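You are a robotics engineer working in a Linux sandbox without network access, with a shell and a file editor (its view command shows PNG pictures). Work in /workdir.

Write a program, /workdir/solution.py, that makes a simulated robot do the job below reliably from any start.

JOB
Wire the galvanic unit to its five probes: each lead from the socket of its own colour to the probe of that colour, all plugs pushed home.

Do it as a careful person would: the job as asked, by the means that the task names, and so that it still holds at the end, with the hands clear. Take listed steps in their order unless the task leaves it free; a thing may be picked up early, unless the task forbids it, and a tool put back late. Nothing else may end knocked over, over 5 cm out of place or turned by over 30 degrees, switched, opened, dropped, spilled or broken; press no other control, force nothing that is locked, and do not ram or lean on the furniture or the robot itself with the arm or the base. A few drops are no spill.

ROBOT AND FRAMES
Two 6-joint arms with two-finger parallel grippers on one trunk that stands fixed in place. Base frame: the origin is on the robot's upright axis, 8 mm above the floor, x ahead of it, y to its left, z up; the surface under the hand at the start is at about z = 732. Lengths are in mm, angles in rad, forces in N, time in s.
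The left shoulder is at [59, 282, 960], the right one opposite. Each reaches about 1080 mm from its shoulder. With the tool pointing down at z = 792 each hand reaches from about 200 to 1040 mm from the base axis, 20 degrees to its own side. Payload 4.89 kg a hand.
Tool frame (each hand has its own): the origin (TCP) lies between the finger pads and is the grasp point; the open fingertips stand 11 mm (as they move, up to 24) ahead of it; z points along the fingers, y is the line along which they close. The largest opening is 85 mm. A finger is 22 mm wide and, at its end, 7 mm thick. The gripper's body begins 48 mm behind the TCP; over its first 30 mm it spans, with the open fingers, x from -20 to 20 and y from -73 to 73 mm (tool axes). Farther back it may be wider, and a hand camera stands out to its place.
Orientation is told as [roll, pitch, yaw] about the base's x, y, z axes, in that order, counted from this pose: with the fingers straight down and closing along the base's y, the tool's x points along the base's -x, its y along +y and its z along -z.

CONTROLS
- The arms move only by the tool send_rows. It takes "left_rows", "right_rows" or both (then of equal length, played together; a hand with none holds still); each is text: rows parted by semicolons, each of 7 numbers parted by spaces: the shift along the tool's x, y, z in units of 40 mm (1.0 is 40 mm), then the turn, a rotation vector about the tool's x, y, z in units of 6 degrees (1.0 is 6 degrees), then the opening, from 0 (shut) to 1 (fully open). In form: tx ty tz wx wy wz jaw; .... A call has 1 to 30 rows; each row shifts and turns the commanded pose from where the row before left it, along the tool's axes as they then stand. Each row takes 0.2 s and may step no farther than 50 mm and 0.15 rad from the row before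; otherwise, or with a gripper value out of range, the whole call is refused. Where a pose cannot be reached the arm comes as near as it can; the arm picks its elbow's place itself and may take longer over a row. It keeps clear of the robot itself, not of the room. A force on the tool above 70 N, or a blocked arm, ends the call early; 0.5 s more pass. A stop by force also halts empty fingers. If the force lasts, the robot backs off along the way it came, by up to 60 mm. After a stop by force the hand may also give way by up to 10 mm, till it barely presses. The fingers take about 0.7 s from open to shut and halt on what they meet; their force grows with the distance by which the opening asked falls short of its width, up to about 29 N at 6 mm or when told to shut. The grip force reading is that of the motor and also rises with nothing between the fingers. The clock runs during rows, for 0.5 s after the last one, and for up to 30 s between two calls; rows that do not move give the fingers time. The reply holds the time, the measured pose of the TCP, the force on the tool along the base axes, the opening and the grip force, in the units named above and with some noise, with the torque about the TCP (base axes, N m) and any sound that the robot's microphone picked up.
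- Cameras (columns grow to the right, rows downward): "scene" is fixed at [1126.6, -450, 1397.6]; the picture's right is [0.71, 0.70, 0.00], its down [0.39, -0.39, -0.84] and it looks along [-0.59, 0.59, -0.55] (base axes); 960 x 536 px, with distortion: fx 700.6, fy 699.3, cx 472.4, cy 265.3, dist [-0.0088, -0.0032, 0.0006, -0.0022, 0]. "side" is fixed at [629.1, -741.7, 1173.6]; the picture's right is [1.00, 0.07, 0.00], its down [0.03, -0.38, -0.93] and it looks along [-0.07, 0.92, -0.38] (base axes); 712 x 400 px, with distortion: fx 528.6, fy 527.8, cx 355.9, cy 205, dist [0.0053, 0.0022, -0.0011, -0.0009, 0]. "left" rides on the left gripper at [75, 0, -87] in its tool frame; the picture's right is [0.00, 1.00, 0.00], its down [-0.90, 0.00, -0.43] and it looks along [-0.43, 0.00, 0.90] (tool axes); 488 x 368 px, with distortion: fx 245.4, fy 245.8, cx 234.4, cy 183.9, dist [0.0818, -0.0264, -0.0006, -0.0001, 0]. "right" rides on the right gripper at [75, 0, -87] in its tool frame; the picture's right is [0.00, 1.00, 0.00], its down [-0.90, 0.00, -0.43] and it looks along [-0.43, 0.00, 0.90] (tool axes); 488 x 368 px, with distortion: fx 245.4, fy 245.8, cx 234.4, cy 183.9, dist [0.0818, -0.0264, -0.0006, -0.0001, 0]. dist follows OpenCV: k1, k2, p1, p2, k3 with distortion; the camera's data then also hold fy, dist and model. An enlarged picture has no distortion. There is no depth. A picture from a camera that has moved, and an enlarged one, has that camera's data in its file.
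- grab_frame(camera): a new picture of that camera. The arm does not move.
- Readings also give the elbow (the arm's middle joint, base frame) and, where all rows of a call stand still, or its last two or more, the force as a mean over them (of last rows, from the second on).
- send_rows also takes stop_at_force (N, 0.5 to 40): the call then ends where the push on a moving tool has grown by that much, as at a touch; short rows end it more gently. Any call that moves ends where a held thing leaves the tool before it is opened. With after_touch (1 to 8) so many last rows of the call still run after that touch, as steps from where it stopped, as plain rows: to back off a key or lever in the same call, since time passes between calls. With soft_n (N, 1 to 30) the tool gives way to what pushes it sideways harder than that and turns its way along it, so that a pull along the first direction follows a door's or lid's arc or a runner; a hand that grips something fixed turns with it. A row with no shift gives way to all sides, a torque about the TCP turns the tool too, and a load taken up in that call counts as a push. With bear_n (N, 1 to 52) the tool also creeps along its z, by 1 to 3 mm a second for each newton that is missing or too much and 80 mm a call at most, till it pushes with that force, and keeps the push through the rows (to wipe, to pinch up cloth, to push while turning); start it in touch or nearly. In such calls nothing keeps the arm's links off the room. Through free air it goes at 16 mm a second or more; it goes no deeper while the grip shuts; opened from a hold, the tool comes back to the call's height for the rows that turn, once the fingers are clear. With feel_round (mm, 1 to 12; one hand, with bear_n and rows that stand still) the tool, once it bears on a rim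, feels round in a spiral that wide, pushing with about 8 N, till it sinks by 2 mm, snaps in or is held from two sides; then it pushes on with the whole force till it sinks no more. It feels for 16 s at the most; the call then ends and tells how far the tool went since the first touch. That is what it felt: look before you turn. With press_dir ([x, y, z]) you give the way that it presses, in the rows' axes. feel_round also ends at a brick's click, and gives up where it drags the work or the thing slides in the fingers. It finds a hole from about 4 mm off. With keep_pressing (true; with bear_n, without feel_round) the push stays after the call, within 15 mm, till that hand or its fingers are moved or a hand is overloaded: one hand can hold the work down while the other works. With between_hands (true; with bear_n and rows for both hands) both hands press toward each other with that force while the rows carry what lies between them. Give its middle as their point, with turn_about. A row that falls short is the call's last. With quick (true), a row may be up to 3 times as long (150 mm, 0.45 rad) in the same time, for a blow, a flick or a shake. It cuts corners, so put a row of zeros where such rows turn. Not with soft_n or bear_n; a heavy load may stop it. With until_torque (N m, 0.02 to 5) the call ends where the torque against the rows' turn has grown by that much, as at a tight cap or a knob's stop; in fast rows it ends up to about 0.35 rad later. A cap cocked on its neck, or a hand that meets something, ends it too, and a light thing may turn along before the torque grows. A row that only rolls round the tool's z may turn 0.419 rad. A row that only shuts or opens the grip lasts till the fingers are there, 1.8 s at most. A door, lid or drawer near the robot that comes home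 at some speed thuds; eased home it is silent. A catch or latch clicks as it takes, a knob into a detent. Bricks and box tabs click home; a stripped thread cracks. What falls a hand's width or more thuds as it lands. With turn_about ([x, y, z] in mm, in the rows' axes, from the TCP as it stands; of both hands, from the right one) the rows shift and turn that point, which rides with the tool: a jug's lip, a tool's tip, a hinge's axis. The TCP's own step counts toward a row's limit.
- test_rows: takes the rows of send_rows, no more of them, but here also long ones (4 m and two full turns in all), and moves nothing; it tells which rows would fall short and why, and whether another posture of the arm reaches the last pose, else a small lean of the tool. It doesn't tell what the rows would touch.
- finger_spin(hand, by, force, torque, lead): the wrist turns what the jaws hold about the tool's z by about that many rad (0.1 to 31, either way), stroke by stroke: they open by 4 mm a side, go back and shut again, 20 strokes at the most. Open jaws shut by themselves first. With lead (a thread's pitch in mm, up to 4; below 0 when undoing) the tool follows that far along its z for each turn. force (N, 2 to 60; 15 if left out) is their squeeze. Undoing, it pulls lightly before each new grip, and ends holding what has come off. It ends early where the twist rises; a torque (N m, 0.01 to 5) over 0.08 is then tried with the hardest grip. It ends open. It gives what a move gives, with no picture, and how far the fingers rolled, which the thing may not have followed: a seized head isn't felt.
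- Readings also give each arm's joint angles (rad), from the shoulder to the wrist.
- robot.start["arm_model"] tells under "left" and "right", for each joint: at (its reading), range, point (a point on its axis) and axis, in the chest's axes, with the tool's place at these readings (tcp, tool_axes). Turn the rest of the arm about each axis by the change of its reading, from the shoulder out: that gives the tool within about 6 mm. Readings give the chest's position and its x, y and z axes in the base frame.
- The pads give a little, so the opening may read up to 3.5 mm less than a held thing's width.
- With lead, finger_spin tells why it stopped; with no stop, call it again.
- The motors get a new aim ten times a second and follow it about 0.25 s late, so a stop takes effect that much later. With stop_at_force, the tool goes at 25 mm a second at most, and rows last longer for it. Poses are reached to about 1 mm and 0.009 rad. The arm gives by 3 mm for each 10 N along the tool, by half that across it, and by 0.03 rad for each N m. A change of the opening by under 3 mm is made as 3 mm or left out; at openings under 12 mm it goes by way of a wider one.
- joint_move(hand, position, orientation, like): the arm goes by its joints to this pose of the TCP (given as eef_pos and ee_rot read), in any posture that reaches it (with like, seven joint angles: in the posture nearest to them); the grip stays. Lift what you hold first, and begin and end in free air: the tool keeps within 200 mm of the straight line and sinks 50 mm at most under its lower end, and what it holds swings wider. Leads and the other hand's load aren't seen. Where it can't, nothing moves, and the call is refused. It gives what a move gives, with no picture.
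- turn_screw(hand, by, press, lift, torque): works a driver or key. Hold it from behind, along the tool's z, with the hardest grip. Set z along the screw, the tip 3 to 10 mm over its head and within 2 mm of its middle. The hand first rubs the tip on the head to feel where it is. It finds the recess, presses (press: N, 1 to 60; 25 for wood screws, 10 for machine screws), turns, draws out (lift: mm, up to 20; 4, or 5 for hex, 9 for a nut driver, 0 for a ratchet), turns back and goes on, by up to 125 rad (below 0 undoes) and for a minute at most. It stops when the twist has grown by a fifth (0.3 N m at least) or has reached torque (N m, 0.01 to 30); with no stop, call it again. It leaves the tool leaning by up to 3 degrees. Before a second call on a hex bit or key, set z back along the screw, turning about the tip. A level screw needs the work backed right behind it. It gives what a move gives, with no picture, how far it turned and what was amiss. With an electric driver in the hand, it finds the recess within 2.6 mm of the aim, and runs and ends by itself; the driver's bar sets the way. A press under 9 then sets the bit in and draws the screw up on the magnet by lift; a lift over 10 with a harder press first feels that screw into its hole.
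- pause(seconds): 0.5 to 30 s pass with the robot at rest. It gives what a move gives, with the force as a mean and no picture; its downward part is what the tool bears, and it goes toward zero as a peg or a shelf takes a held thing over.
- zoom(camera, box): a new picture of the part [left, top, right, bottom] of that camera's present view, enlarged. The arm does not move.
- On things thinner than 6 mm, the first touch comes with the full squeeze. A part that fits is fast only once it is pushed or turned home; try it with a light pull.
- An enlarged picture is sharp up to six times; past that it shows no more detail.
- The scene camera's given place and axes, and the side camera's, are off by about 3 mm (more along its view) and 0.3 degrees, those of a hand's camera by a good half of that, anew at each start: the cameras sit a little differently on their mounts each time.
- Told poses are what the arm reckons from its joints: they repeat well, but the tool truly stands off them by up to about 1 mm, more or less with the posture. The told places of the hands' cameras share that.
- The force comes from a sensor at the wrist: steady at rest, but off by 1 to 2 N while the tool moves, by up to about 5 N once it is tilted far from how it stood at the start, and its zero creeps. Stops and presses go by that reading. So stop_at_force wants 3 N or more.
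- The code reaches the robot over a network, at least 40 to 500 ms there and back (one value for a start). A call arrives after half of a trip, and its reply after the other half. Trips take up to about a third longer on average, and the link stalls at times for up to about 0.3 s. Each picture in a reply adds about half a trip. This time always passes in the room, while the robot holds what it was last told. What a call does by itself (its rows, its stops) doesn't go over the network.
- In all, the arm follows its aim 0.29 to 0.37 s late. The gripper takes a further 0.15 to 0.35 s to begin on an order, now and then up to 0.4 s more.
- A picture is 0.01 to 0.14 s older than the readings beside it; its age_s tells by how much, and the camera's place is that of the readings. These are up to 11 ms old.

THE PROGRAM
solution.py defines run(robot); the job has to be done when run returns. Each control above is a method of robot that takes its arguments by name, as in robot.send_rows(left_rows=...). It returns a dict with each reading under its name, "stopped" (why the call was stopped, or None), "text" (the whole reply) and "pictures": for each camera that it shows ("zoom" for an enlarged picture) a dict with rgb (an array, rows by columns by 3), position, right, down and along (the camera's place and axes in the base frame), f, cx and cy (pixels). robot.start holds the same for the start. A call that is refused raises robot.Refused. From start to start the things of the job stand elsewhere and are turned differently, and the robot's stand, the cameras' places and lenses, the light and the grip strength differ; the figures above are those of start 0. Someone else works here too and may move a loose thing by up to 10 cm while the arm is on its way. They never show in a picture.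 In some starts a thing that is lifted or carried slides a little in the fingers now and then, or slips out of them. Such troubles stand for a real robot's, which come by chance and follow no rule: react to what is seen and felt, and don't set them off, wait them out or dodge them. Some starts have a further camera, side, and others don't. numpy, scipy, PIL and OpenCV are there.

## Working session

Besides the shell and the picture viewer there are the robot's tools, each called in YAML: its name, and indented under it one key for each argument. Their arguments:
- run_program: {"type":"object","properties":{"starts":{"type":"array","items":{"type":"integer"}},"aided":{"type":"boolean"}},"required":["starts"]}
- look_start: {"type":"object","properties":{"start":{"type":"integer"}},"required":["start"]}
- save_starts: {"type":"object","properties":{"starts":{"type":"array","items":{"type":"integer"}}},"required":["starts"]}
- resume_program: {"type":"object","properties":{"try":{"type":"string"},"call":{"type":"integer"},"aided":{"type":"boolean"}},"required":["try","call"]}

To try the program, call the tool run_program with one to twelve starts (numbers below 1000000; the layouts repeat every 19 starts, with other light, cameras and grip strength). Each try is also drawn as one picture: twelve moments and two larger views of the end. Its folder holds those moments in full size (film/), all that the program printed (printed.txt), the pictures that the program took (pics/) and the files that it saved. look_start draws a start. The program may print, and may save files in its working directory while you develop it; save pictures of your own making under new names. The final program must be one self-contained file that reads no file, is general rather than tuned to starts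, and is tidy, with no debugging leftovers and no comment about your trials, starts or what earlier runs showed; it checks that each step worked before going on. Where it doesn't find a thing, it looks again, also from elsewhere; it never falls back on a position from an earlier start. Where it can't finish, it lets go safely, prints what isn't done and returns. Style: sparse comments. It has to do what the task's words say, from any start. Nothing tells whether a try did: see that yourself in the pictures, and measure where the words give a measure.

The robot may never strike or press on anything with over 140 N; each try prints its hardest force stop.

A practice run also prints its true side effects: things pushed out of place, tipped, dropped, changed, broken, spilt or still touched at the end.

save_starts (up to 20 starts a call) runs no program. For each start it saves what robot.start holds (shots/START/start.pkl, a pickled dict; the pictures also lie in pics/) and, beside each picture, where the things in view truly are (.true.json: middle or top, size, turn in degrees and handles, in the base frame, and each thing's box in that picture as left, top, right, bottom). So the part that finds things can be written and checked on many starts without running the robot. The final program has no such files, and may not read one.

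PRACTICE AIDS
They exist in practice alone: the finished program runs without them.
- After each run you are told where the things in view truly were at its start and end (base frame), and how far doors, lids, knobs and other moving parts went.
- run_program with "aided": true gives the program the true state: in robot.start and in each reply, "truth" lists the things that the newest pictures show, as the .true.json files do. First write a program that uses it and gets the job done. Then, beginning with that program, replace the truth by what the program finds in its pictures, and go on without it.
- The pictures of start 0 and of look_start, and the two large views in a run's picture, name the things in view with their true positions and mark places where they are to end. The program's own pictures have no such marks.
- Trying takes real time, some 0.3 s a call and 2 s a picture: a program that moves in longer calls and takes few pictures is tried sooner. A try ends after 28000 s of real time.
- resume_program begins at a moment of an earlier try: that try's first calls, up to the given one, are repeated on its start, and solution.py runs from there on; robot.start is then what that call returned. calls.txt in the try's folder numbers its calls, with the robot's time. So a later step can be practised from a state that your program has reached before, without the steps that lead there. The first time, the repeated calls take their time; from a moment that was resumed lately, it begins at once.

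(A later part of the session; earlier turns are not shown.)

```bash
cd /workdir; grep -a -m1 -B6 -A14 MISS runs/014_start27/log.txt | cut -c1-150;  grep -a -m1 -B6 -A8 MISS runs/014_start40/log.txt | cut -c1-150; python3 dev/summ.py runs/014_start* | sed 's/\( |d[-0-9.]* F[-0-9]* ([-0-9,]*) no MISS\)\{8\}.*/ MISS8/' | cut -c1-200
```

```text
 256.6   - l 10 [555.0  72.3 875.5] err [-0.3 -0.3 -0.1] F [-6.7  2.3 33.9] w 0.00 
 256.6 d027 fix unit [608.1  14.4 749.4] 43.06 sup 3.10 2.50 moved [ 0.2 -0.2  0.5] eye [ 55.0  23.0 200.3]
 256.6 NOTE d028 t5 s0.39 [ 1.2 -1.9  1.7] e0.5
 256.6 NOTE roll 5
 260.8   - r 7 [675.2  15.4 809.5] err [ 0.2 -0.0  0.4] F [ 0.5  0.9 -0.1] w 12.10 
 263.9   . cmd 6.4 at [0.1 3.6 0.3] F [-1.6  0.9  1.1] w 12.10 P [-3.9  7.1 40.0] STOP
 263.9 MISS
 265.7   . cmd -5.9 at [-0.4 -6.3  0.1] F [ 0.1 -0.9  0.0] w 12.10 P [-4.2  7.1 39.9] 
 268.2   . cmd 6.4 at [-0.9 -0.5 -2.7] F [ 0.2 -1.8 -0.6] w 12.10 P [-3.9  6.9 40.2] STOP
 268.2 MISS
 269.6   . cmd -5.9 at [ 0.3 -5.7 -2.2] F [-0.0 -0.6  0.1] w 12.10 P [-4.0  7.0 40.0] 
 272.1   . cmd 6.4 at [ 0.9 -0.8  2.1] F [-0.7 -1.4 -0.7] w 12.10 P [-3.7  7.0 40.4] STOP
 272.1 MISS
 273.4   . cmd -5.9 at [-0.6 -5.6  2.6] F [ 0.0 -0.1 -0.4] w 12.10 P [-3.7  6.6 40.0] 
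 275.9   . cmd 6.4 at [-0.7 -0.9 -4.7] F [-0.2 -2.8  0.1] w 12.10 P [-4.3  6.4 40.4] STOP
 275.9 MISS
 277.3   . cmd -5.9 at [-0.5 -5.5 -4.7] F [-0.3  0.2 -0.8] w 12.10 P [-3.6  6.8 40.5] 
 279.8   . cmd 6.4 at [ 0.6 -0.7  4.1] F [-0.6 -2.8 -0.2] w 12.10 P [-4.2  7.4 40.4] STOP
 279.8 MISS
 281.1   . cmd -5.9 at [-0.8 -5.8  4.3] F [-0.2 -0.0 -0.9] w 12.10 P [-3.2  6.5 39.8] 
 283.6   . cmd 6.4 at [ 1.2  0.1 -0.2] F [-1.1 -1.2  0.9] w 12.10 P [-3.8  6.9 40.1] STOP
  68.1   - l 10 [ 727.4 -161.9  875.7] err [-0.9 -0.1 -0.5] F [-5.0  6.1 31.9] w 0.00 
  68.1 d009 fix unit [ 819.0 -137.2  752.4] 137.72 sup 3.72 3.79 moved [-0.3 -0.1  2.1] eye [-18.6  22.4 196.5]
  68.1 NOTE d010 t5 s0.34 [0.4 0.2 1.5] e2.1
  68.1 NOTE roll -10
  71.7   - r 7 [ 851.4 -106.5  810.3] err [ 0.5  0.7 -0.4] F [0.2 0.8 0.4] w 12.20 
  74.7   . cmd 6.8 at [-0.4  3.5  0.7] F [ 1.4  1.1 -0.7] w 12.20 P [ 8.8 -1.6 39.5] STOP
  74.7 MISS
  76.3   . cmd -5.5 at [-0.2 -5.8  0.3] F [ 0.3  0.2 -0.5] w 12.20 P [ 9.1 -1.6 39.6] 
  78.6   . cmd 6.8 at [-0.6 -0.8 -1.9] F [ 0.4 -2.6 -0.1] w 12.20 P [ 8.9 -1.5 39.6] STOP
  78.6 MISS
  79.9   . cmd -5.5 at [-0.3 -5.3 -2.0] F [ 0.3 -0.2 -0.4] w 12.20 P [ 9.1 -1.7 39.4] 
  82.1   . cmd 6.8 at [ 0.3 -0.3  2.4] F [-1.4 -2.1 -0.8] w 12.20 P [ 9.3 -1.1 39.9] STOP
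  82.1 MISS
  83.4   . cmd -5.5 at [-0.1 -5.2  2.1] F [-0.1  0.3 -0.9] w 12.20 P [ 8.8 -1.5 39.3] 
  85.5   . cmd 6.8 at [-0.5 -1.0 -3.6] F [-0.1 -2.3  0.1] w 12.20 P [ 9.1 -1.2 39.7] STOP
## runs/014_start27
  22 gre u R t5 s0.34 [-0.8 -1.9 -0.0] e-0.2 r5 |d13.5 F17 (1,1) ok
  81 gre p L t5 s0.31 [ 0.9 -0.4 -0.5] e2.2 r20 |d14.7 F19 (-1,0) ok
 154 blu p L t5 s0.31 [ 0.6 -0.0 -0.7] e1.2 r0 |d13.7 F14 (0,1) ok
 220 blu u R t5 s0.39 [ 1.2 -1.9  1.7] e0.5 r5 MISS MISS MISS MISS MISS MISS MISS MISS |d3.6 F3 (-2,1) no !!pin did not find its socket
 312 blu u R t5 s0.38 [ 1.4 -2.2  1.4] e0.1 r5 MISS MISS MISS MISS MISS MISS MISS MISS |d1.2 F3 (0,-0) no !!pin did not find its socket
 394 blu u R t5 s0.35 [ 1.3 -1.8  1.4] e0.1 r5 MISS MISS MISS MISS MISS MISS MISS MISS |d3.8 F3 (-1,0) no !!pin did not find its socket
 480 blu u R t5 s0.37 [ 1.4 -2.0  0.8] e0.1 r5 MISS MISS MISS MISS MISS MISS MISS MISS |d4.3 F6 (0,0) no !!pin did not find its socket
 568 blu u R t5 s0.31 [-1.3 -1.9 -0.3] e0.4 r5 MISS MISS MISS MISS MISS MISS MISS MISS |d1.9 F3 (2,1) no !!pin did not find its socket
 653 red u R t5 s0.33 [ 0.0 -2.0 -0.3] e0.0 r-5 MISS MISS MISS MISS MISS MISS MISS MISS |d4.2 F5 (0,1) no !!pin did not find its socket
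 744 red u R t5 s0.36 [ 1.5 -1.9 -1.1] e-0.0 r-5 MISS MISS MISS MISS MISS MISS MISS MISS |d4.3 F3 (2,-1) no !!pin did not find its socket
 828 red u R t5 s0.36 [ 1.3 -1.9 -4.1] e-0.0 r-5 MISS MISS MISS MISS MISS MISS MISS MISS |d3.0 F2 (0,-0) no !!pin did not find its socket
 914 red u R t5 s0.32 [-1.0 -1.8 -1.7] e-0.0 r-5 MISS MISS MISS MISS MISS MISS MISS MISS |d2.6 F3 (1,-1) no !!pin did not find its socket
1000 red u R t5 s0.32 [-1.2 -2.1 -1.2] e-0.0 r-5 MISS MISS MISS MISS MISS MISS MISS MISS |d2.4 F3 (2,-2) no !!pin did not find its socket
## runs/014_start40
  36 gre u R t5 s0.34 [0.4 0.2 1.5] e2.1 r-10 MISS MISS MISS MISS MISS MISS MISS MISS |d3.5 F3 (1,-1) no !!pin did not find its socket
 120 gre u R !!green plug does not lie free on the 
 132 gre u R fetch right back 14 tilt 20 by [ -4.7 -13.9   0.0] 0.00
 158 gre u R crowd64 fetch right back 6 tilt 0 by [14.6  2.5  0.0] 0.00
 182 gre u R crowd72 fetch right back 6 tilt 0 by [-12.4   0.5   0.0] 0.00
 206 gre p L crowd36 fetch right back 14 tilt 0 by [ 301.8 -108.9    0.0] 0.00
 253 gre p L crowd180 fetch left back 14 tilt 0 by [-60.2   1.2   0.0] 0.00
 288 gre p L crowd200 fetch left back 14 tilt 0 by [-18.6 -17.8   0.0] 30.00
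 323 gre p L crowd212 fetch left back 14 tilt 0 by [60.9 -1.1  0.0] 0.00
 356 gre p L crowd296 fetch left back 29 tilt 0 by [66.4  6.5  0.0] 0.00
 388 blu p L t5 s0.31 [-0.5  0.0 -1.3] e-1.4 r0 |d14.6 F20 (0,-0) ok
 445 blu u R t5 s0.35 [2.0 0.4 1.8] e1.8 r-10 MISS MISS MISS MISS MISS MISS MISS MISS |d3.7 F2 (1,0) no !!pin did not find its socket
 529 blu u R t5 s0.35 [1.4 0.3 2.0] e1.9 r-10 MISS MISS MISS MISS MISS MISS MISS MISS |d3.0 F3 (0,2) no !!pin did not find its socket
 610 blu u R t5 s0.35 [2.0 0.4 1.4] e2.0 r-10 MISS MISS MISS MISS MISS MISS MISS MISS |d3.5 F3 (1,1) no !!pin did not find its socket
 692 blu u R t5 s0.34 [0.7 0.3 1.3] e1.9 r-10 MISS MISS MISS MISS MISS MISS MISS MISS |d4.1 F3 (1,1) no !!pin did not find its socket
 774 blu u R t5 s0.35 [1.8 0.4 1.5] e2.0 r-10 MISS MISS MISS MISS MISS MISS MISS MISS |d3.5 F3 (-0,0) no !!pin did not find its socket
 856 red u R t15 s0.38 [-0.6  0.6 -0.4] e0.8 r20 |d10.7 F12 (-1,0) ok
 904 red p L crowd176 fetch left back 29 tilt 0 by [-49.0  40.8  -0.0] 0.00
 942 red p L t5 s0.34 [-0.3  0.1 -1.1] e-0.2 r15 |d13.6 F15 (-0,-0) ok
 994 bla p L t5 s0.33 [ 0.4  0.2 -1.4] e-0.3 r0 |d14.4 F18 (2,-1) ok
1055 bla u R fetch right back 14 tilt 20 by [189.3   8.8   0.0] 0.00
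1089 bla u R crowd12 edges0.85 t0 s0.32 [0.7 0.5 1.4] e2.6 r-30 MISS MISS MISS MISS MISS MISS MISS MISS |d3.5 F3 (1,0) no !!pin did not find its socket
1174 bla u R crowd24 t0 s0.32 [0.7 0.2 1.0] e2.7 r-30 MISS MISS MISS MISS MISS MISS MISS MISS |d4.6 F6 (-0,1) no !!pin did not find its socket
1259 bla u R crowd20 t0 s0.31 [0.9 0.3 1.1] e2.6 r-30 MISS MISS MISS MISS MISS MISS |d13.5 F20 (-1,-2) ok
1341 yel u R fetch left back 14 tilt 50 by [131.6 114.1  -0.0] 0.00
1384 yel u R crowd40 !!yellow plug does not lie free on the
## runs/014_start52
  22 gre u L t5 s0.38 [ 0.1 -0.2 -0.1] e-2.4 r5 MISS MISS MISS MISS MISS MISS MISS MISS |d4.4 F6 (-0,-0) no !!pin did not find its socket
 119 gre u L t10 s0.36 [-0.6 -1.0  0.3] e-2.8 r5 MISS MISS MISS MISS MISS MISS MISS MISS |d3.6 F6 (-0,-0) no !!pin did not find its socket
 211 gre u L t5 s0.37 [-0.5 -0.6  0.2] e-2.3 r5 MISS MISS MISS MISS MISS MISS MISS MISS |d4.3 F6 (-1,-0) no !!pin did not find its socket
 304 gre u L t5 s0.34 [-0.9 -0.6  0.3] e-2.3 r5 MISS MISS MISS MISS MISS MISS MISS MISS |d4.5 F6 (-0,0) no !!pin did not find its socket
 398 gre u L t5 s0.35 [-0.7 -0.8  0.0] e-2.5 r5 |d13.2 F20 (-1,-1) ok
 460 gre p L t5 s0.34 [-0.8 -0.4 -1.1] e-2.6 r30 |d14.9 F18 (1,-3) ok
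 537 blu p L t5 s0.34 [-1.0 -0.4  0.2] e-2.3 r0 MISS MISS MISS MISS MISS MISS MISS MISS |d4.2 F3 (1,-1) no !!pin did not find its socket
 652 blu p L crowd36 t5 s0.33 [-0.7 -0.7  0.2] e-2.4 r0 MISS MISS MISS MISS MISS MISS MISS MISS |d4.3 F7 (-1,-0) no !!pin did not find its socket
 749 blu p L crowd36 t5 s0.32 [-0.8 -0.7 -0.7] e-2.3 r0 MISS MISS MISS MISS MISS MISS MISS MISS |d3.9 F3 (-0,-1) no !!pin did not find its socket
 846 blu p L crowd16 t5 s0.33 [-0.6 -0.8 -0.1] e-2.2 r0 MISS MISS MISS MISS MISS MISS MISS MISS |d3.8 F6 (-2,-1) no !!pin did not find its socket
 944 blu p L crowd20 t5 s0.34 [-0.0 -0.9 -0.6] e-2.1 r0 MISS MISS MISS MISS MISS MISS MISS MISS |d4.0 F6 (-0,-0) no !!pin did not find its socket
1042 blu u L t5 s0.36 [ 0.6 -0.7  0.1] e-1.8 r10 MISS MISS MISS MISS MISS MISS MISS MISS |d4.2 F7 (-0,-0) no !!pin did not find its socket
## runs/014_start72
  31 gre u R t5 s0.40 [-2.1  0.3  0.6] e-5.2 r-10 MISS MISS MISS MISS MISS MISS MISS MISS |d2.6 F3 (2,0) no !!pin did not find its socket
 125 gre u R t5 s0.42 [-0.1  0.1  0.7] e-5.1 r-10 MISS MISS MISS MISS MISS MISS MISS MISS |d4.0 F6 (1,2) no !!pin did not find its socket
 223 gre u R t10 s0.37 [-1.2  0.0  0.9] e-5.0 r-20 MISS MISS MISS MISS MISS MISS MISS MISS |d4.2 F6 (0,1) no !!pin did not find its socket
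 322 gre u R t5 s0.36 [-1.4 -0.1  1.0] e-5.4 r-10 |d13.1 F20 (0,0) ok
 387 gre p L t5 s0.35 [-1.3  0.3 -0.6] e-2.8 r-15 |d14.2 F12 (-0,0) ok
 459 blu p L t5 s0.31 [-1.5  0.5  0.3] e-1.6 r0 |d13.9 F18 (-0,-1) ok
 530 blu u R t5 s0.41 [-0.1 -0.1  0.8] e-5.4 r-10 |d12.5 F12 (-0,0) ok
 593 red u R t5 s0.36 [-1.9 -0.1 -0.5] e-6.0 r-10 |d12.6 F12 (-1,-0) ok
 664 red p L t5 s0.36 [-1.2  0.3  1.0] e-1.3 r-15 MISS MISS MISS MISS MISS MISS MISS MISS |d4.0 F5 (-3,-2) no !!pin did not find its socket
 770 red p L t5 s0.34 [-1.1  0.3  0.9] e-1.5 r15 MISS MISS MISS MISS MISS MISS MISS MISS |d4.5 F4 (1,0) no !!pin did not find its socket
 866 red p L t5 s0.33 [-1.4  0.3  0.2] e-1.3 r-15 MISS MISS MISS MISS MISS MISS MISS MISS |d4.6 F4 (-2,-0) no !!pin did not find its socket
 969 red p L t5 s0.34 [-1.0  0.4  0.3] e-1.4 r15 MISS MISS MISS MISS MISS MISS MISS MISS |d4.6 F5 (2,0) no !!pin did not find its socket
1065 red p L t5 s0.34 [-1.4  0.4  1.1] e-1.6 r-15 MISS MISS MISS MISS MISS MISS MISS MISS |d4.2 F5 (-2,0) no !!pin did not find its socket
1166 bla p L t5 s0.38 [0.4 0.4 0.3] e-1.7 r0 |d14.7 F19 (2,0) ok
1232 bla u R t5 s0.36 [-1.4 -0.0  0.4] e-4.8 r-25 MISS MISS MISS MISS MISS MISS MISS MISS |d4.6 F5 (0,-0) no !!pin did not find its socket
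1334 bla u R t5 s0.34 [-1.6  0.4  0.3] e-4.5 r-25 |d13.3 F18 (1,0) ok
1400 yel u R t5 s0.36 [-1.4  0.2 -0.5] e-5.6 r-10 |d13.3 F17 (0,-1) ok
1472 yel p L t5 s0.32 [-1.4  0.5 -0.1] e-1.5 r0 MISS MISS MISS MISS MISS MISS MISS MISS |d4.2 F5 (1,0) no !!pin did not find its socket
## runs/014_start85
  18 gre u L t5 s0.35 [ 1.3 -0.6  1.0] e2.7 r5 |d12.5 F12 (-1,-0) ok
  71 gre p L t5 s0.31 [ 0.8 -0.3 -0.7] e1.6 r30 MISS MISS MISS MISS MISS MISS MISS MISS |d4.5 F6 (-2,1) no !!pin did not find its socket
 166 gre p L t5 s0.29 [ 0.2 -0.6 -0.5] e1.7 r30 |d14.3 F23 (-0,0) ok
 226 blu p L t5 s0.31 [ 0.2 -0.5  0.3] e2.1 r0 |d12.9 F12 (-1,-0) ok
 293 blu u L t5 s0.34 [ 1.8 -0.8  1.2] e2.7 r10 MISS MISS MISS MISS MISS MISS MISS MISS |d1.5 F3 (0,1) no !!pin did not find its socket
 382 blu u L t5 s0.35 [ 2.1 -0.7  1.4] e2.8 r10 MISS MISS MISS MISS MISS MISS MISS MISS |d4.1 F3 (1,1) no !!pin did not find its socket
 461 blu u L t5 s0.36 [ 2.0 -0.7  0.8] e2.5 r10 |d14.0 F19 (1,-2) ok
 513 red u L t5 s0.30 [ 0.5 -0.8  0.1] e3.4 r25 MISS MISS MISS MISS MISS MISS MISS MISS |d4.5 F2 (0,-2) no !!pin did not find its socket
 610 red u L t5 s0.32 [ 1.2 -0.8 -0.1] e3.3 r25 MISS MISS MISS MISS MISS MISS MISS MISS |d1.1 F2 (-1,0) no !!pin did not find its socket
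 696 red u L t5 s0.32 [ 1.4 -0.5  0.2] e3.2 r25 MISS MISS MISS MISS MISS MISS MISS MISS |d3.6 F3 (2,-2) no !!pin did not find its socket
 785 red u L t5 s0.30 [ 0.9 -0.8 -0.0] e3.3 r25 MISS MISS MISS MISS MISS MISS MISS MISS |d3.9 F5 (1,1) no !!pin did not find its socket
 875 red u L t5 s0.31 [ 1.1 -0.4  0.3] e3.2 r25 MISS MISS MISS MISS MISS MISS MISS MISS |d1.3 F3 (0,0) no !!pin did not find its socket
 962 red p L t5 s0.32 [ 1.1 -0.4 -0.4] e2.2 r20 MISS MISS MISS MISS MISS MISS MISS MISS |d4.4 F5 (-1,1) no !!pin did not find its socket
1051 red p L t5 s0.30 [ 0.6 -0.8 -0.9] e2.2 r20 MISS MISS MISS MISS MISS MISS MISS MISS |d4.4 F3 (-1,-1) no !!pin did not find its socket
```

```bash
cd /workdir; wc -l dev/*.py solution.py; cat dev/p3_task.py
```

```text
    55 dev/base0.py
    14 dev/build.py
    54 dev/cal.py
    97 dev/dbg.py
    10 dev/ed.py
    42 dev/kin0.py
    13 dev/mont.py
   399 dev/p1_vision.py
   318 dev/p2_motion.py
   691 dev/p3_task.py
     8 dev/poses.py
    27 dev/summ.py
    13 dev/tp.py
    33 dev/tplan.py
    23 dev/tv.py
  1505 solution.py
  3302 total


# --------------------------------------------------------------------- job

OPEN, PAD, GRIP_BACK, STANDOFF, HOVER = 23.0, 11.0, 22.0, 6.0, 45.0
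ROUNDS, GOES, UNHELD = 3, 5, 1000
Grasp = namedtuple("Grasp", "pose tilt")
# Where a hand has a plug: the barrel's front in the tool frame, and the tilt of the fingers to it.
Hold = namedtuple("Hold", "arm colour front tilt")


def over(pose, rise=60.0):
    """The pose drawn back along the fingers till it is that much higher."""
    return shifted(pose, pose[1][:, 2] * rise / pose[1][2, 2])


def stations(home, inward):
    """Above the socket, in line before it, and home."""
    ready = shifted(home, -(PIN + STANDOFF) * inward)
    return [shifted(ready, HOVER * UP), ready, home]


def signed(values):
    return sorted({s * v for v in values for s in (1, -1)}, key=abs)


def pin_axis(tilt):
    return np.array([np.cos(np.radians(tilt)), 0, np.sin(np.radians(tilt))])


def usual_hold(arm, colour, back=GRIP_BACK):
    return Hold(arm, colour, back * pin_axis(5) + (0, 0, FINGER - PLUG_RADIUS), 5)


class Wiring(Bench):
    def __init__(self, robot):
        super().__init__(robot)
        self.carrier = self.origin = self.presser = None
        self.cords, self.unseen, self.laid = {}, None, {}
        self.awkward = set()

    # Finding things

    def set_level(self, level):
        self.level = level
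        for fixture in self.known():
            fixture.place[2] = level

    def by_distance(self, point):
        return sorted(self.arms, key=lambda arm: norm(arm.base - point))

    def room_pictures(self):
        focus = np.array([700.0, 0, self.level])
        for camera in ("scene", "side"):
            if camera in self.robot.start["pictures"]:
                picture = Picture(self.robot.grab_frame(camera=camera)["pictures"][camera], focus)
                self.hide_fixtures(picture)
                yield picture

    def locate(self, fixture):
        """Seeks a fixture with the room's cameras, then all over the table, and measures it from close by."""
        before, fixture.place = fixture.place, None
        guesses = [g for picture in self.room_pictures() for g in fixture.guesses(picture, self.level)[:1]]
        places = [g[1] for g in sorted(guesses, key=lambda g: -g[0]) if g[0] > 2.4] + [before] * (before is not None)
        places += [np.r_[placed(f.place, (x, 0, 0)), f.place[3]] for f in self.known() for x in (-280, 280)]
        places += [np.r_[p, np.pi / 2] for p in grid((500, 750), (0, 280, -280, 540, -540), [self.level])]
        facing = sum((heading(f.place[3]) for f in self.known()), np.zeros(3))
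        fixture.place = before
        for place in places:
            for distance in (250, 290, 270):
                target = at_height(place, self.level + fixture.top)
                picture = self.look(self.by_distance(target), target, heading(place[3] + np.pi / 2), distance)
                level = (picture and (fixture.order or fixture.identify(picture, self.level, facing))
                         and fixture.track(picture, self.level))
                if not level:
                    break
                if norm(fixture.place[:2] - target[:2]) < 45:
                    self.set_level(self.level if any(arm.touches for arm in self.arms) else level)
                    fixture.lost = False
                    return
                place = fixture.place
        raise Setback(f"the {fixture.name} sockets were not found")

    def outer(self, fixture):
        """Sign of the fixture's end that points away from the other one."""
        return -np.sign(sum(local(fixture.place, f.place[:3])[0] for f in self.fixtures))

    def apron(self, fixture):
        return placed(fixture.place, (55 * self.outer(fixture), -120, 0))

    def overview(self, arms, target, ahead):
        """Looks at the tray round a point, notes where the cords lie, and returns the picture."""
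        picture = self.look(arms, target, ahead)
        if picture:
            for fixture in self.fixtures:
                fixture.track(picture, self.level, slack=15)
            self.hide_fixtures(picture)
            span = np.arange(-280, 281, 2.0)
            ground = at_height(target, self.level + 3) + np.stack(np.meshgrid(span, span, 0), -1).reshape(-1, 3)
            pixels = picture.project(ground)
            self.cords = {c: ground[read(picture.mask(c), pixels) > 0.5] for c in COLOURS}
            self.unseen = ground[read(picture.clear, pixels) < 0.5]
        return picture

    def plugs_in(self, picture, colour, fixture):
        """The loose plugs of a colour in an overview, the clearest and nearest to the fixture first."""
        plugs = [p for p in (find_plugs(picture, colour, self.level) if picture else ())
                 if norm(p.place[:3] - picture.focus) < 240]
        return sorted(plugs, key=lambda p: norm(p.place[:3] - fixture.place[:3]) - 600 * min(p.score, 1.35))

    def search_points(self, colour, fixture):
        if colour in self.laid:
            yield self.laid.pop(colour)
        yield self.apron(fixture)
        around = np.vstack([placed(f.place, grid((-160, 0, 160), (-60, -230), [0])) for f in self.fixtures])
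        for picture in self.room_pictures():
            for plug in find_plugs(picture, colour, self.level)[:3]:
                if plug.score > 1.2 and cdist([plug.place[:3]], around).min() < 200:
                    yield plug.place[:3]
        yield from sorted(around, key=lambda p: norm(p - fixture.place[:3]))[:9]

    def find(self, arm, colour, fixture):
        ahead = heading(fixture.place[3]) * self.outer(fixture)
        for target in self.search_points(colour, fixture):
            picture = self.overview([arm, self.other(arm)], target, ahead)
            plugs = self.plugs_in(picture, colour, fixture)
            D.plugs("overview", picture, plugs, colour, self.level)  # dbg
            if plugs:
                return plugs[0]
        return None

    def sequence(self):
        """The sockets in a good order: near leads before far ones, and first the end that leaves least slack."""
        spans, depths = {}, {}
        for fixture, other in itertools.permutations(self.fixtures[::-1]):
            target = self.apron(fixture)
            picture = self.overview(self.by_distance(target), target, heading(fixture.place[3]) * self.outer(fixture))
            for colour in COLOURS:
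                for plug in self.plugs_in(picture, colour, fixture)[:1]:
                    spans[colour, other] = norm(plug.place[:3] - other.socket(colour))
                    depths[colour] = -local(fixture.place, plug.place[:3])[1]
        return [(colour, fixture) for colour in sorted(COLOURS, key=lambda c: depths.get(c, np.inf))
                for fixture in sorted(self.fixtures, key=lambda f: -spans.get((colour, f), 0))]

    def clutter(self, plug, back, reach):
        """Area of other cords in a patch beside and across the plug."""
        area = 0
        for colour, points in self.cords.items():
            x, y, _ = np.abs(local(plug.place, points) + (back, 0, 0)).T
            inner = PLUG_RADIUS + 4 if colour in (plug.colour, "black") else -1
            area += 4 * np.sum((x < PAD + 1) & (inner < y) & (y < reach))
        return area

    # Planning

    def grasp_at(self, point, yaw, tilt, roll):
        """The grasp of a point with the fingertips down on the tray."""
        axes = tool_axes(heading(yaw), tilt, roll)
        height = self.level - fingertips(axes, OPEN)[:, 2].min()
        return Grasp(over((point, axes), height - point[2]), tilt)

    def can_grasp(self, arm, pose, reach):
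        return self.fits(arm, [over(pose), pose], OPEN, room=min(reach, 5), reach=reach)

    def home_pose(self, hold, fixture, roll):
        axes = tool_axes(fixture.inward, hold.tilt, roll)
        level = np.median(hold.arm.touches) if hold.arm.touches else self.level
        return at_height(fixture.socket(hold.colour), level + SOCKET_HEIGHT) - axes @ hold.front, axes

    def seating_rolls(self, hold, fixture, reach):
        """The hand's rolls about the pin at which it can plug the socket, each with its way in."""
        for roll in signed(range(0, 36, 5)):
            way = stations(self.home_pose(hold, fixture, roll), fixture.inward)
            if self.fits(hold.arm, way, OPEN, room=-1.5, reach=reach):
                yield roll, way

    def direct_grasp(self, arm, plug, fixture, reach=7.0):
        """A grasp of the barrel with which this arm can also push the plug home."""
        point = placed(plug.place, (-GRIP_BACK, 0, 0))
        options = itertools.product((5, 0, 10, 15), signed((0, 3, 6, 9)))
        for tilt, roll in sorted(options, key=lambda o: abs(o[0] - 4) + 2 * abs(o[1])):
            grasp = self.grasp_at(point, plug.place[3], tilt, roll)
            hold = Hold(arm, plug.colour, (plug.place[:3] - grasp.pose[0]) @ grasp.pose[1], tilt)
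            if (tilt + 1.7 * abs(roll) <= 21 and self.can_grasp(arm, grasp.pose, reach)
                    and any(self.seating_rolls(hold, fixture, reach + 2))):
                return grasp
        return None

    def rough_grasp(self, arm, plug, back, reach=7.0):
        """A grasp, slanting if need be, that is good enough to lay the plug elsewhere."""
        point = placed(plug.place, (-back, 0, 0))
        options = itertools.product((0, 180), signed((0, 10, 20)), range(-30, 51, 10), signed((0, 6, 12)))
        for flip, yaw, tilt, roll in sorted(options, key=lambda o: np.abs(o) @ (0.1, 3, 1, 3.5)):
            grasp = self.grasp_at(point, plug.place[3] + np.radians(flip + yaw), tilt, roll)
            if self.can_grasp(arm, grasp.pose, reach):
                return grasp
        return None

    def presses(self, hold, fixture, way, budget=np.inf):
        """Costs and poses that set the other hand's shut fingertips on the fixture, the firmest first."""
        arm, swept = self.other(hold.arm), np.vstack([hold.arm.spheres(p, OPEN) for p in way])
        options = [(1.5 * norm(rest[:2] - (fixture.offset(hold.colour), 55)) + 0.0006 * lean ** 3, rest, lean, angle)
                   for rest in fixture.rests for lean in (0, 12, 22, 30, 37, 43, 49, 55, 62)
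                   for angle in (range(0, 360, 15) if lean else [0])]
        for cost, rest, lean, angle in sorted((o for o in options if o[0] < budget), key=lambda o: o[0]):
            spot, leaning = placed(fixture.place, rest), tool_axes(heading(fixture.place[3] + np.radians(angle)), lean)
            z = leaning[:, 2]
            wrist = np.array([(*(spot - back * z), 41) for back in (136, 204, 282)])
            if gap(wrist, swept) < 20 or arm.reach(arm.posed(spot - FINGER * z, z, 0.0)) < 0:
                continue
            for spin in range(4):
                axes = leaning @ turn(UP, spin * np.pi / 2)
                tips = fingertips(axes, 0)
                pose = spot - tips[tips[:, 2] < tips[:, 2].min() + 0.1].mean(0), axes
                poses = [pose, shifted(pose, 35 * UP)]
                if (abs(arm.twist(pose)) < 2.8 and all(gap(arm.spheres(p, 0), swept) > 20 for p in poses)
                        and self.fits(arm, poses, 0, room=2, first=FINGER_SPHERES)):
                    yield cost, pose

    def teamwork(self, hold, fixture, reach, barred=()):
        """The cost, roll and way in of the plugging hand that best let the other one hold the fixture."""
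        best = np.inf, None, None
        for roll, way in self.seating_rolls(hold, fixture, reach):
            strain = abs(roll) + 0.1 * roll ** 2
            budget = best[0] - strain
            if roll not in barred and budget > 0:
                cost = next(self.presses(hold, fixture, way, budget), [UNHELD])[0]
                if cost < budget:
                    best = cost + strain, roll, way
        return best

    def worker(self, fixture, colour):
        """The arm that can plug this socket while the other holds the fixture."""
        for arm in self.by_distance(placed(fixture.place, (90 * self.outer(fixture), -120, 0))):
            if self.teamwork(usual_hold(arm, colour), fixture, 9)[0] < UNHELD:
                return arm
        return self.by_distance(fixture.socket(colour))[0]

    def anchors(self, colour):
        return [f.socket(colour, BARREL + RELIEF) for f in self.fixtures if colour in f.filled]

    def obstacles(self, colour):
        return cKDTree(np.vstack([self.unseen, *(points for c, points in self.cords.items() if c != colour)]))

    def staging_spots(self, fixture, height):
        return placed(fixture.place, grid(range(-150, 151, 15), range(-195, -74, 5), [height]))

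    def staging_pose(self, arm, worker, plug, grasp, fixture):
        """Where `arm` is to lay the plug down, so that `worker` can take it and push it home."""
        taken, length = self.obstacles(plug.colour), grid(np.arange(-GRIP_BACK - 6, 9, 6), [0], [0])
        options = [(spot, np.radians(angle)) for spot in self.staging_spots(fixture, PLUG_RADIUS)
                   for angle in signed((0, 30, 60, 90, 135, 180)) if norm(spot - plug.place[:3]) > 12]
        margins = [taken.query(placed(np.r_[spot, plug.place[3] + angle], length), k=[4])[0].min() for spot, angle in options]
        costs = [norm(spot - plug.place[:3]) + 100 * abs(angle) + 1.5 * max(29 - margin, 0) ** 2
                 for (spot, angle), margin in zip(options, margins)]
        for spot, angle in (options[k] for k in np.argsort(costs)):
            place = np.r_[spot, plug.place[3] + angle]
            pose = spot + turn(UP, angle) @ (grasp.pose[0] - plug.place[:3]), turn(UP, angle) @ grasp.pose[1]
            later = (self.grasp_at(placed(place, (-GRIP_BACK, 0, 0)), place[3], tilt, 0) for tilt in (0, 8))
            if (all(norm(placed(place, (-BARREL - RELIEF, 0, 0)) - a) < CORD - 35 for a in self.anchors(plug.colour))
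                    and any(self.can_grasp(worker, g.pose, 14) for g in later) and self.can_grasp(arm, pose, 4)):
                return pose
        raise Setback(f"there is no free place for the {plug.colour} plug")

    def cord_grasps(self, colour, near):
        """Arms and poses that pinch a free stretch of the cord, the nearest to a point first."""
        points, taken = self.cords[colour], self.obstacles(colour)
        for point in sorted(points[::3], key=lambda p: norm(p - near)):
            stretch = points[np.linalg.norm(points - point, axis=1) < 20]
            if len(stretch) < 20 or taken.query(point, k=[4])[0][0] < 20:
                continue
            _, spread, axes = np.linalg.svd(stretch - stretch.mean(0), full_matrices=False)
            if spread[1] > 0.16 * spread[0]:
                continue
< truncated lines 293-412 >
...f plug is None else (middle + placed(plug.place, (-70, 0, 0))) / 2
        self.overview([worker, self.other(worker)], target, fixture.inward)
        end = placed(fixture.place, (250 * self.outer(fixture), -120, 0)) if plug is None else plug.place[:3]
        taken = self.obstacles(colour)
        for arm, pose in itertools.islice(self.cord_grasps(colour, end), 20):
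            goals = [(at_height(spot, pose[0][2]), pose[1]) for spot in self.staging_spots(fixture, 0)]
            goals = [g for g in goals if norm(g[0] - pose[0]) > 45 and self.can_grasp(arm, g[0], 7)
                     and all(norm(g[0] - a) < max(norm(pose[0] - a), CORD - 60 - 1.5 * norm(pose[0] - end))
                             for a in self.anchors(colour))]
            if goals:
                goal = max(goals, key=lambda g: min(taken.query(at_height(g[0], self.level), k=[4])[0][0], 45)
                           + 0.3 * min(norm(g[0] - end) - norm(pose[0] - end), 70) - 0.1 * norm(g[0] - middle))
                D.log("NOTE drag", arm.side, local(fixture.place, pose[0]), local(fixture.place, goal[0]))  # dbg
                self.hover(arm, pose, OPEN)
                self.touch_down(arm, pose)
                self.grip(arm, 0)
                self.carry(arm)
                self.lay_down(arm, goal)
                self.laid[colour] = at_height(goal[0], self.level)
                return
        raise Setback(f"the {colour} lead cannot be taken anywhere")

    # Plugging in

    def hold_down(self, hold, fixture, way):
        """Has the other hand bear down on the fixture; tells whether it got there."""
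        arm = self.other(hold.arm)
        for _, pose in itertools.islice(self.presses(hold, fixture, way), 14):
            if self.travel(arm, shifted(pose, 25 * UP), 0):
                self.presser = arm
                self.slide(arm, -15 * UP)
                if not self.slide(arm, -20 * UP, stride=2, stop_at_force=6)["stopped"]:
                    raise Setback(f"the hand did not meet the {fixture.name}")
                D.log("press", arm.side, local(fixture.place, pose[0]), "z", pose[1][:, 2] @ turn(UP, fixture.place[3]), "met", arm.pose[0][2] - pose[0][2])  # dbg
                self.bear_down(fixture)
                return True
        D.log("NOTE UNHELD")  # dbg
        return False

    def bear_down(self, fixture):
        arm = self.presser
        if arm and arm.force[2] < 20:
            self.send(arm, [arm.aim] * 10, bear_n=fixture.press, press_dir=(-UP @ arm.aim[1]).tolist(), keep_pressing=True)

    def stop_holding_down(self):
        arm, self.presser = self.presser, None
        if arm:
            self.slide(arm, 55 * UP, stride=10, rest=1)

    def line_up(self, hold, fixture):
        """Brings the hand over the socket and has the other one hold the fixture down.

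        Returns the hand's roll, and by how much its camera sees things too high.
        """
        arm = hold.arm

        def check(roll, home):
            self.check_grip()
            focus = at_height(fixture.socket(hold.colour), self.level + fixture.top)
            level = fixture.track(self.picture(arm, focus), self.level)
            if not level:
                fixture.lost = True
                raise Setback(f"the {fixture.name} sockets are not where they were seen")
            now = self.home_pose(hold, fixture, roll)
            return level if norm(now[0] - home[0]) < 9 and norm(turn_between(now[1], home[1])) < 0.06 else None

        barred = []
        for _ in range(6):
            cost, roll, way = self.teamwork(hold, fixture, 3, barred)
            if way is None:
                break
            self.stop_holding_down()
            self.make_way(arm, way)
            self.go(arm, way[0], None if self.carrier else OPEN, stride=30)
            if not check(roll, way[2]):
                continue
            if self.hold_down(hold, fixture, way) or cost >= UNHELD:
                level = check(roll, way[2])
                if level:
                    return roll, level - self.level
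            else:
                barred.append(roll)
        raise Setback(f"the hand could not be brought to the {hold.colour} socket")

    def gauge(self, hold, lens_error):
        """The hold as the hand's camera now sees it.

        Sideways, the camera errs alike for plug and socket; the height is the one felt, unless the plug has slid.
        """
        position, axes = hold.arm.pose
        pin = axes @ pin_axis(hold.tilt)
        guess = np.r_[position + axes @ hold.front, bearing(pin)]
        picture = self.picture(hold.arm, guess[:3], reach=20)
        picture.shade(picture.clear, grid((-30, PAD), (-20, 20), (0, FINGER)) @ axes.T + position)
        fits = [fit_outlines(picture, guess + np.r_[pin * s, 0], [(hold.colour, BARREL_SHAPE)], (0, 1, 2), (4, 2, 1))
                for s in (0, -4, 4)]
        place, support = max(fits, key=lambda fit: fit[1])
        moved = (place[:3] - position) @ axes - hold.front + (0, 0, lens_error - 0.7)
        D.held(picture, place, support, moved, hold, guess, lens_error)  # dbg
        if support < 0.17 or norm(moved[1:]) > 6 or abs(hold.arm.width - 2 * PLUG_RADIUS) > 1.3:
            raise Setback(f"the {hold.colour} plug no longer sits right in the fingers")
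        return hold._replace(front=hold.front + moved * (1, 1, 0.7 * (abs(moved[2]) > 3)))

    def push(self, arm, fixture, unloaded, most, end):
        """Pushes on by steps, giving way to side forces, till a snap, a force or a place; then eases off and opens."""
        inward, self.snapped = fixture.inward, False

        def force():
            return (unloaded - arm.force) @ inward

        def step(length):
            self.bear_down(fixture)
            aside = arm.force - unloaded + force() * inward
            aside -= np.clip(aside, -0.8, 0.8)
            length *= 1.0 if norm(aside) < 3 or self.snapped else 0.4
            self.slide(arm, length * inward + np.clip(0.3 * aside, -1.5, 1.5), stride=1.5, rest=3)

        for _ in range(24):
            if self.snapped or force() > most or (end - arm.pose[0]) @ inward < 0:
                break
            step(2.2)
        if self.snapped:
            step(2.6)
        for _ in range(3):
            if force() > 6:
                strain = arm.pose[0] - arm.aim[0]
                self.slide(arm, strain * (force() - 3) / force() * 0.85, stride=2.5, rest=3)
        self.carrier = None
        self.grip(arm, OPEN)
        return self.snapped

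    def insert(self, arm, fixture, home):
        """Feels the pin into its socket and pushes as hard as the grip allows; tells whether it snapped home."""
        inward, across = fixture.inward, heading(fixture.place[3])
        hover, ready, _ = stations(home, inward)
        self.settle(arm)
        self.send(arm, arm.between(arm.aim, ready, 20) + [ready] * 3)
        unloaded, astray = arm.force, ready[0] - arm.pose[0]
        D.zero(arm, home, inward)  # dbg
        for aside, rise in ((0, 0), (0, -2.2), (0, 2.2), (0, -4.4), (0, 4.4), (2.2, 0), (-2.2, 0), (0, 6.6)):
            self.check_grip()
            start = shifted(ready, 0.6 * astray + aside * across + rise * UP)
            path = [shifted(start, s * inward) for s in (0, 2, *np.arange(3.5, STANDOFF + 7, 1.1))]
            self.send(arm, path + path[-1:] * 3, stop_at_force=6)
            if PIN + (arm.pose[0] - home[0]) @ inward > 4.6:
                return self.push(arm, fixture, unloaded, 18.5, home[0] + 3 * inward)
            D.log("MISS")  # dbg
            self.send(arm, arm.between(arm.aim, start, 4) + [start])
        self.slide(arm, -5 * inward)
        self.slide(arm, hover[0] - ready[0])
        raise Setback("the pin did not find its socket")

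    def press_home(self, arm, fixture, end, most=54):
        """Takes a plug that is part way in behind its barrel and pushes against that; tells whether it snapped."""
        for back in (9, 13):
            start = shifted(end, -back * fixture.inward)
            self.settle(arm)
            self.send(arm, arm.between(arm.aim, start, 12) + [start] * 3)
            unloaded = arm.force
            D.log("NOTE BEHIND")  # dbg
            D.zero(arm, end, fixture.inward)  # dbg
            self.grip(arm, 0)
            if arm.width > 1.2 and (arm.width < 1.6 * PLUG_RADIUS or back == 13):
                return self.push(arm, fixture, unloaded, most, end[0] + 10 * fixture.inward)
            self.grip(arm, OPEN)
        self.leave(arm, fixture)
        raise Setback("the plug did not stay in its socket")

    def leave(self, arm, fixture):
        D.zero(None, None, None)  # dbg
        self.slide(arm, over(arm.aim, 50)[0] - arm.aim[0] - 12 * fixture.inward, stride=15)
        self.stop_holding_down()

    def connect(self, colour, fixture):
        """One go at a socket: plugs it, or else lays its plug ready for the next go."""
        arm = self.worker(fixture, colour)
        D.log("=====", colour, fixture.name, arm.side)  # dbg
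        plug = self.find(arm, colour, fixture)
        if plug: D.log("crowding", self.clutter(plug, GRIP_BACK, OPEN / 2 + 7) + self.clutter(plug, -2, 13), "at", local(fixture.place, plug.place[:3]), np.degrees(plug.place[3] - fixture.place[3]) % 360)  # dbg
        if (plug is None or colour in self.awkward or not self.direct_grasp(arm, plug, fixture)
                or self.clutter(plug, GRIP_BACK, OPEN / 2 + 7) + self.clutter(plug, -2, 13) > 45):
            self.awkward.discard(colour)
            if not (plug and self.fetch(arm, plug, fixture)):
                self.drag(arm, colour, plug, fixture)
            return
        hold = self.pick(arm, plug, fixture)
        roll, lens_error = self.line_up(hold, fixture)
        hold = self.gauge(hold, lens_error)
        D.log("NOTE roll", roll)  # dbg
        home = self.home_pose(hold, fixture, roll)
        behind = shifted(home, (hold.front[0] - BARREL - PAD) * fixture.inward)
        if self.insert(arm, fixture, home) or self.press_home(arm, fixture, behind):
            fixture.latched.add(colour)
        fixture.filled.add(colour)
        self.leave(arm, fixture)

    def reseat(self, colour, fixture):
        hold = usual_hold(self.worker(fixture, colour), colour, BARREL + PAD)
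        D.log("=====", colour, fixture.name, hold.arm.side, "again")  # dbg
        fixture.filled.discard(colour)
        try:
            roll, _ = self.line_up(hold, fixture)
        finally:
            fixture.filled.add(colour)
        if self.press_home(hold.arm, fixture, self.home_pose(hold, fixture, roll), 30 if colour in fixture.latched else 54):
            fixture.latched.add(colour)
        self.leave(hold.arm, fixture)

    def inspect(self, fixture):
        """Looks at the sockets from above, notes which are empty, and returns those whose plugs stand out."""
        target = placed(fixture.place, (0, -25, SOCKET_HEIGHT))
        arm = self.by_distance(target)[0]
        for _ in range(2):
            picture = self.look([arm], placed(fixture.place, (0, -25, SOCKET_HEIGHT)), fixture.inward, 250)
            level = picture and fixture.track(picture, self.level)
            if level:
                break
            self.locate(fixture)
        else:
            raise Setback(f"the {fixture.name} sockets could not be checked")
        proud = []
        for colour in COLOURS:
            seat = np.r_[fixture.socket(colour) + over(arm.pose, level - self.level)[0] - arm.pose[0],
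                         bearing(fixture.inward)]
            picture = self.picture(arm, placed(seat, (-BARREL / 2, 0, 0)), reach=40)
            fits = [fit_outlines(picture, seat - np.r_[out * fixture.inward, 0], [(colour, BARREL_SHAPE)], (0, 1), (3, 2))
                    for out in (0, 5)]
            place, support = max(fits, key=lambda fit: fit[1])
            cover = picture.sample(picture.mask(colour, 1.2 if colour == "black" else 2.0), placed(place, grid((-22, -17, -12), (-4, 0, 4), [0])))
            D.seated(picture, place, support, cover.mean(), local(seat, place[:3]), colour, seat)  # dbg
            if support < 0.3 and cover.mean() < 0.6 or cover.mean() < 0.2:
                fixture.filled.discard(colour)
                fixture.latched.discard(colour)
            elif colour in fixture.filled and local(seat, place[:3])[0] < -1.0:
                proud.append(colour)
        return proud

    def free_hands(self):
        """Lets go of everything and lifts both hands off the work."""
        D.zero(None, None, None)  # dbg
        self.stop_holding_down()
        if self.carrier and self.carrier.width > 1.2:
            try:
                self.lay_down(self.carrier, self.origin)
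            except Setback as trouble:
                print(trouble)
        self.carrier = None
        for arm in self.arms:
            if arm.opening < OPEN and arm.width > 1.2:
                self.grip(arm, OPEN)
            if arm.pose[0][2] < self.level + 70:
                self.lift(arm)

    def attempt(self, *steps):
        """Runs steps, each a method with its arguments; after a setback it frees the hands and returns None."""
        for step, *arguments in steps:
            try:
                result = step(*arguments)
            except (Setback, self.robot.Refused) as trouble:
                print(trouble)
                D.trouble(self, trouble)  # dbg
                return self.attempt([self.free_hands]) if step != self.free_hands else None
        return result

    def work(self, *step):
        return self.attempt(*([self.locate, f] for f in reversed(self.fixtures) if f.lost), step)

    def wire(self):
        """Returns the sockets whose plugs are not home."""
        sockets = self.work(self.sequence) or self.work(self.sequence)
        if not sockets:
            return list(itertools.product(COLOURS, self.fixtures))
        proud = []
        for _ in range(ROUNDS):
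            for colour, fixture in proud:
                self.work(self.reseat, colour, fixture)
            for (colour, fixture), _ in itertools.product(sockets, range(GOES)):
                if D.enough(self): return sockets  # dbg
                if colour not in fixture.filled:
                    self.work(self.connect, colour, fixture)
            proud = [(colour, f) for f in self.fixtures for colour in self.work(self.inspect, f) or ()]
            undone = proud + [(colour, fixture) for colour, fixture in sockets if colour not in fixture.filled]
            if not undone:
                break
        return undone

    def withdraw(self, arm):
        if arm.pose[0][2] < self.level + 300:
            any(self.travel(arm, pose) for pose in itertools.islice(self.rest_poses(arm), 4))


def run(robot):
    D.start(robot)  # dbg
    job = Wiring(robot)
    undone = job.wire()
    for arm in job.arms * 2:
        job.attempt([job.withdraw, arm])
    print("Not done: " + ", ".join(f"{c} plug at the {f.name}" for c, f in undone) if undone else "All plugs are home.")
```

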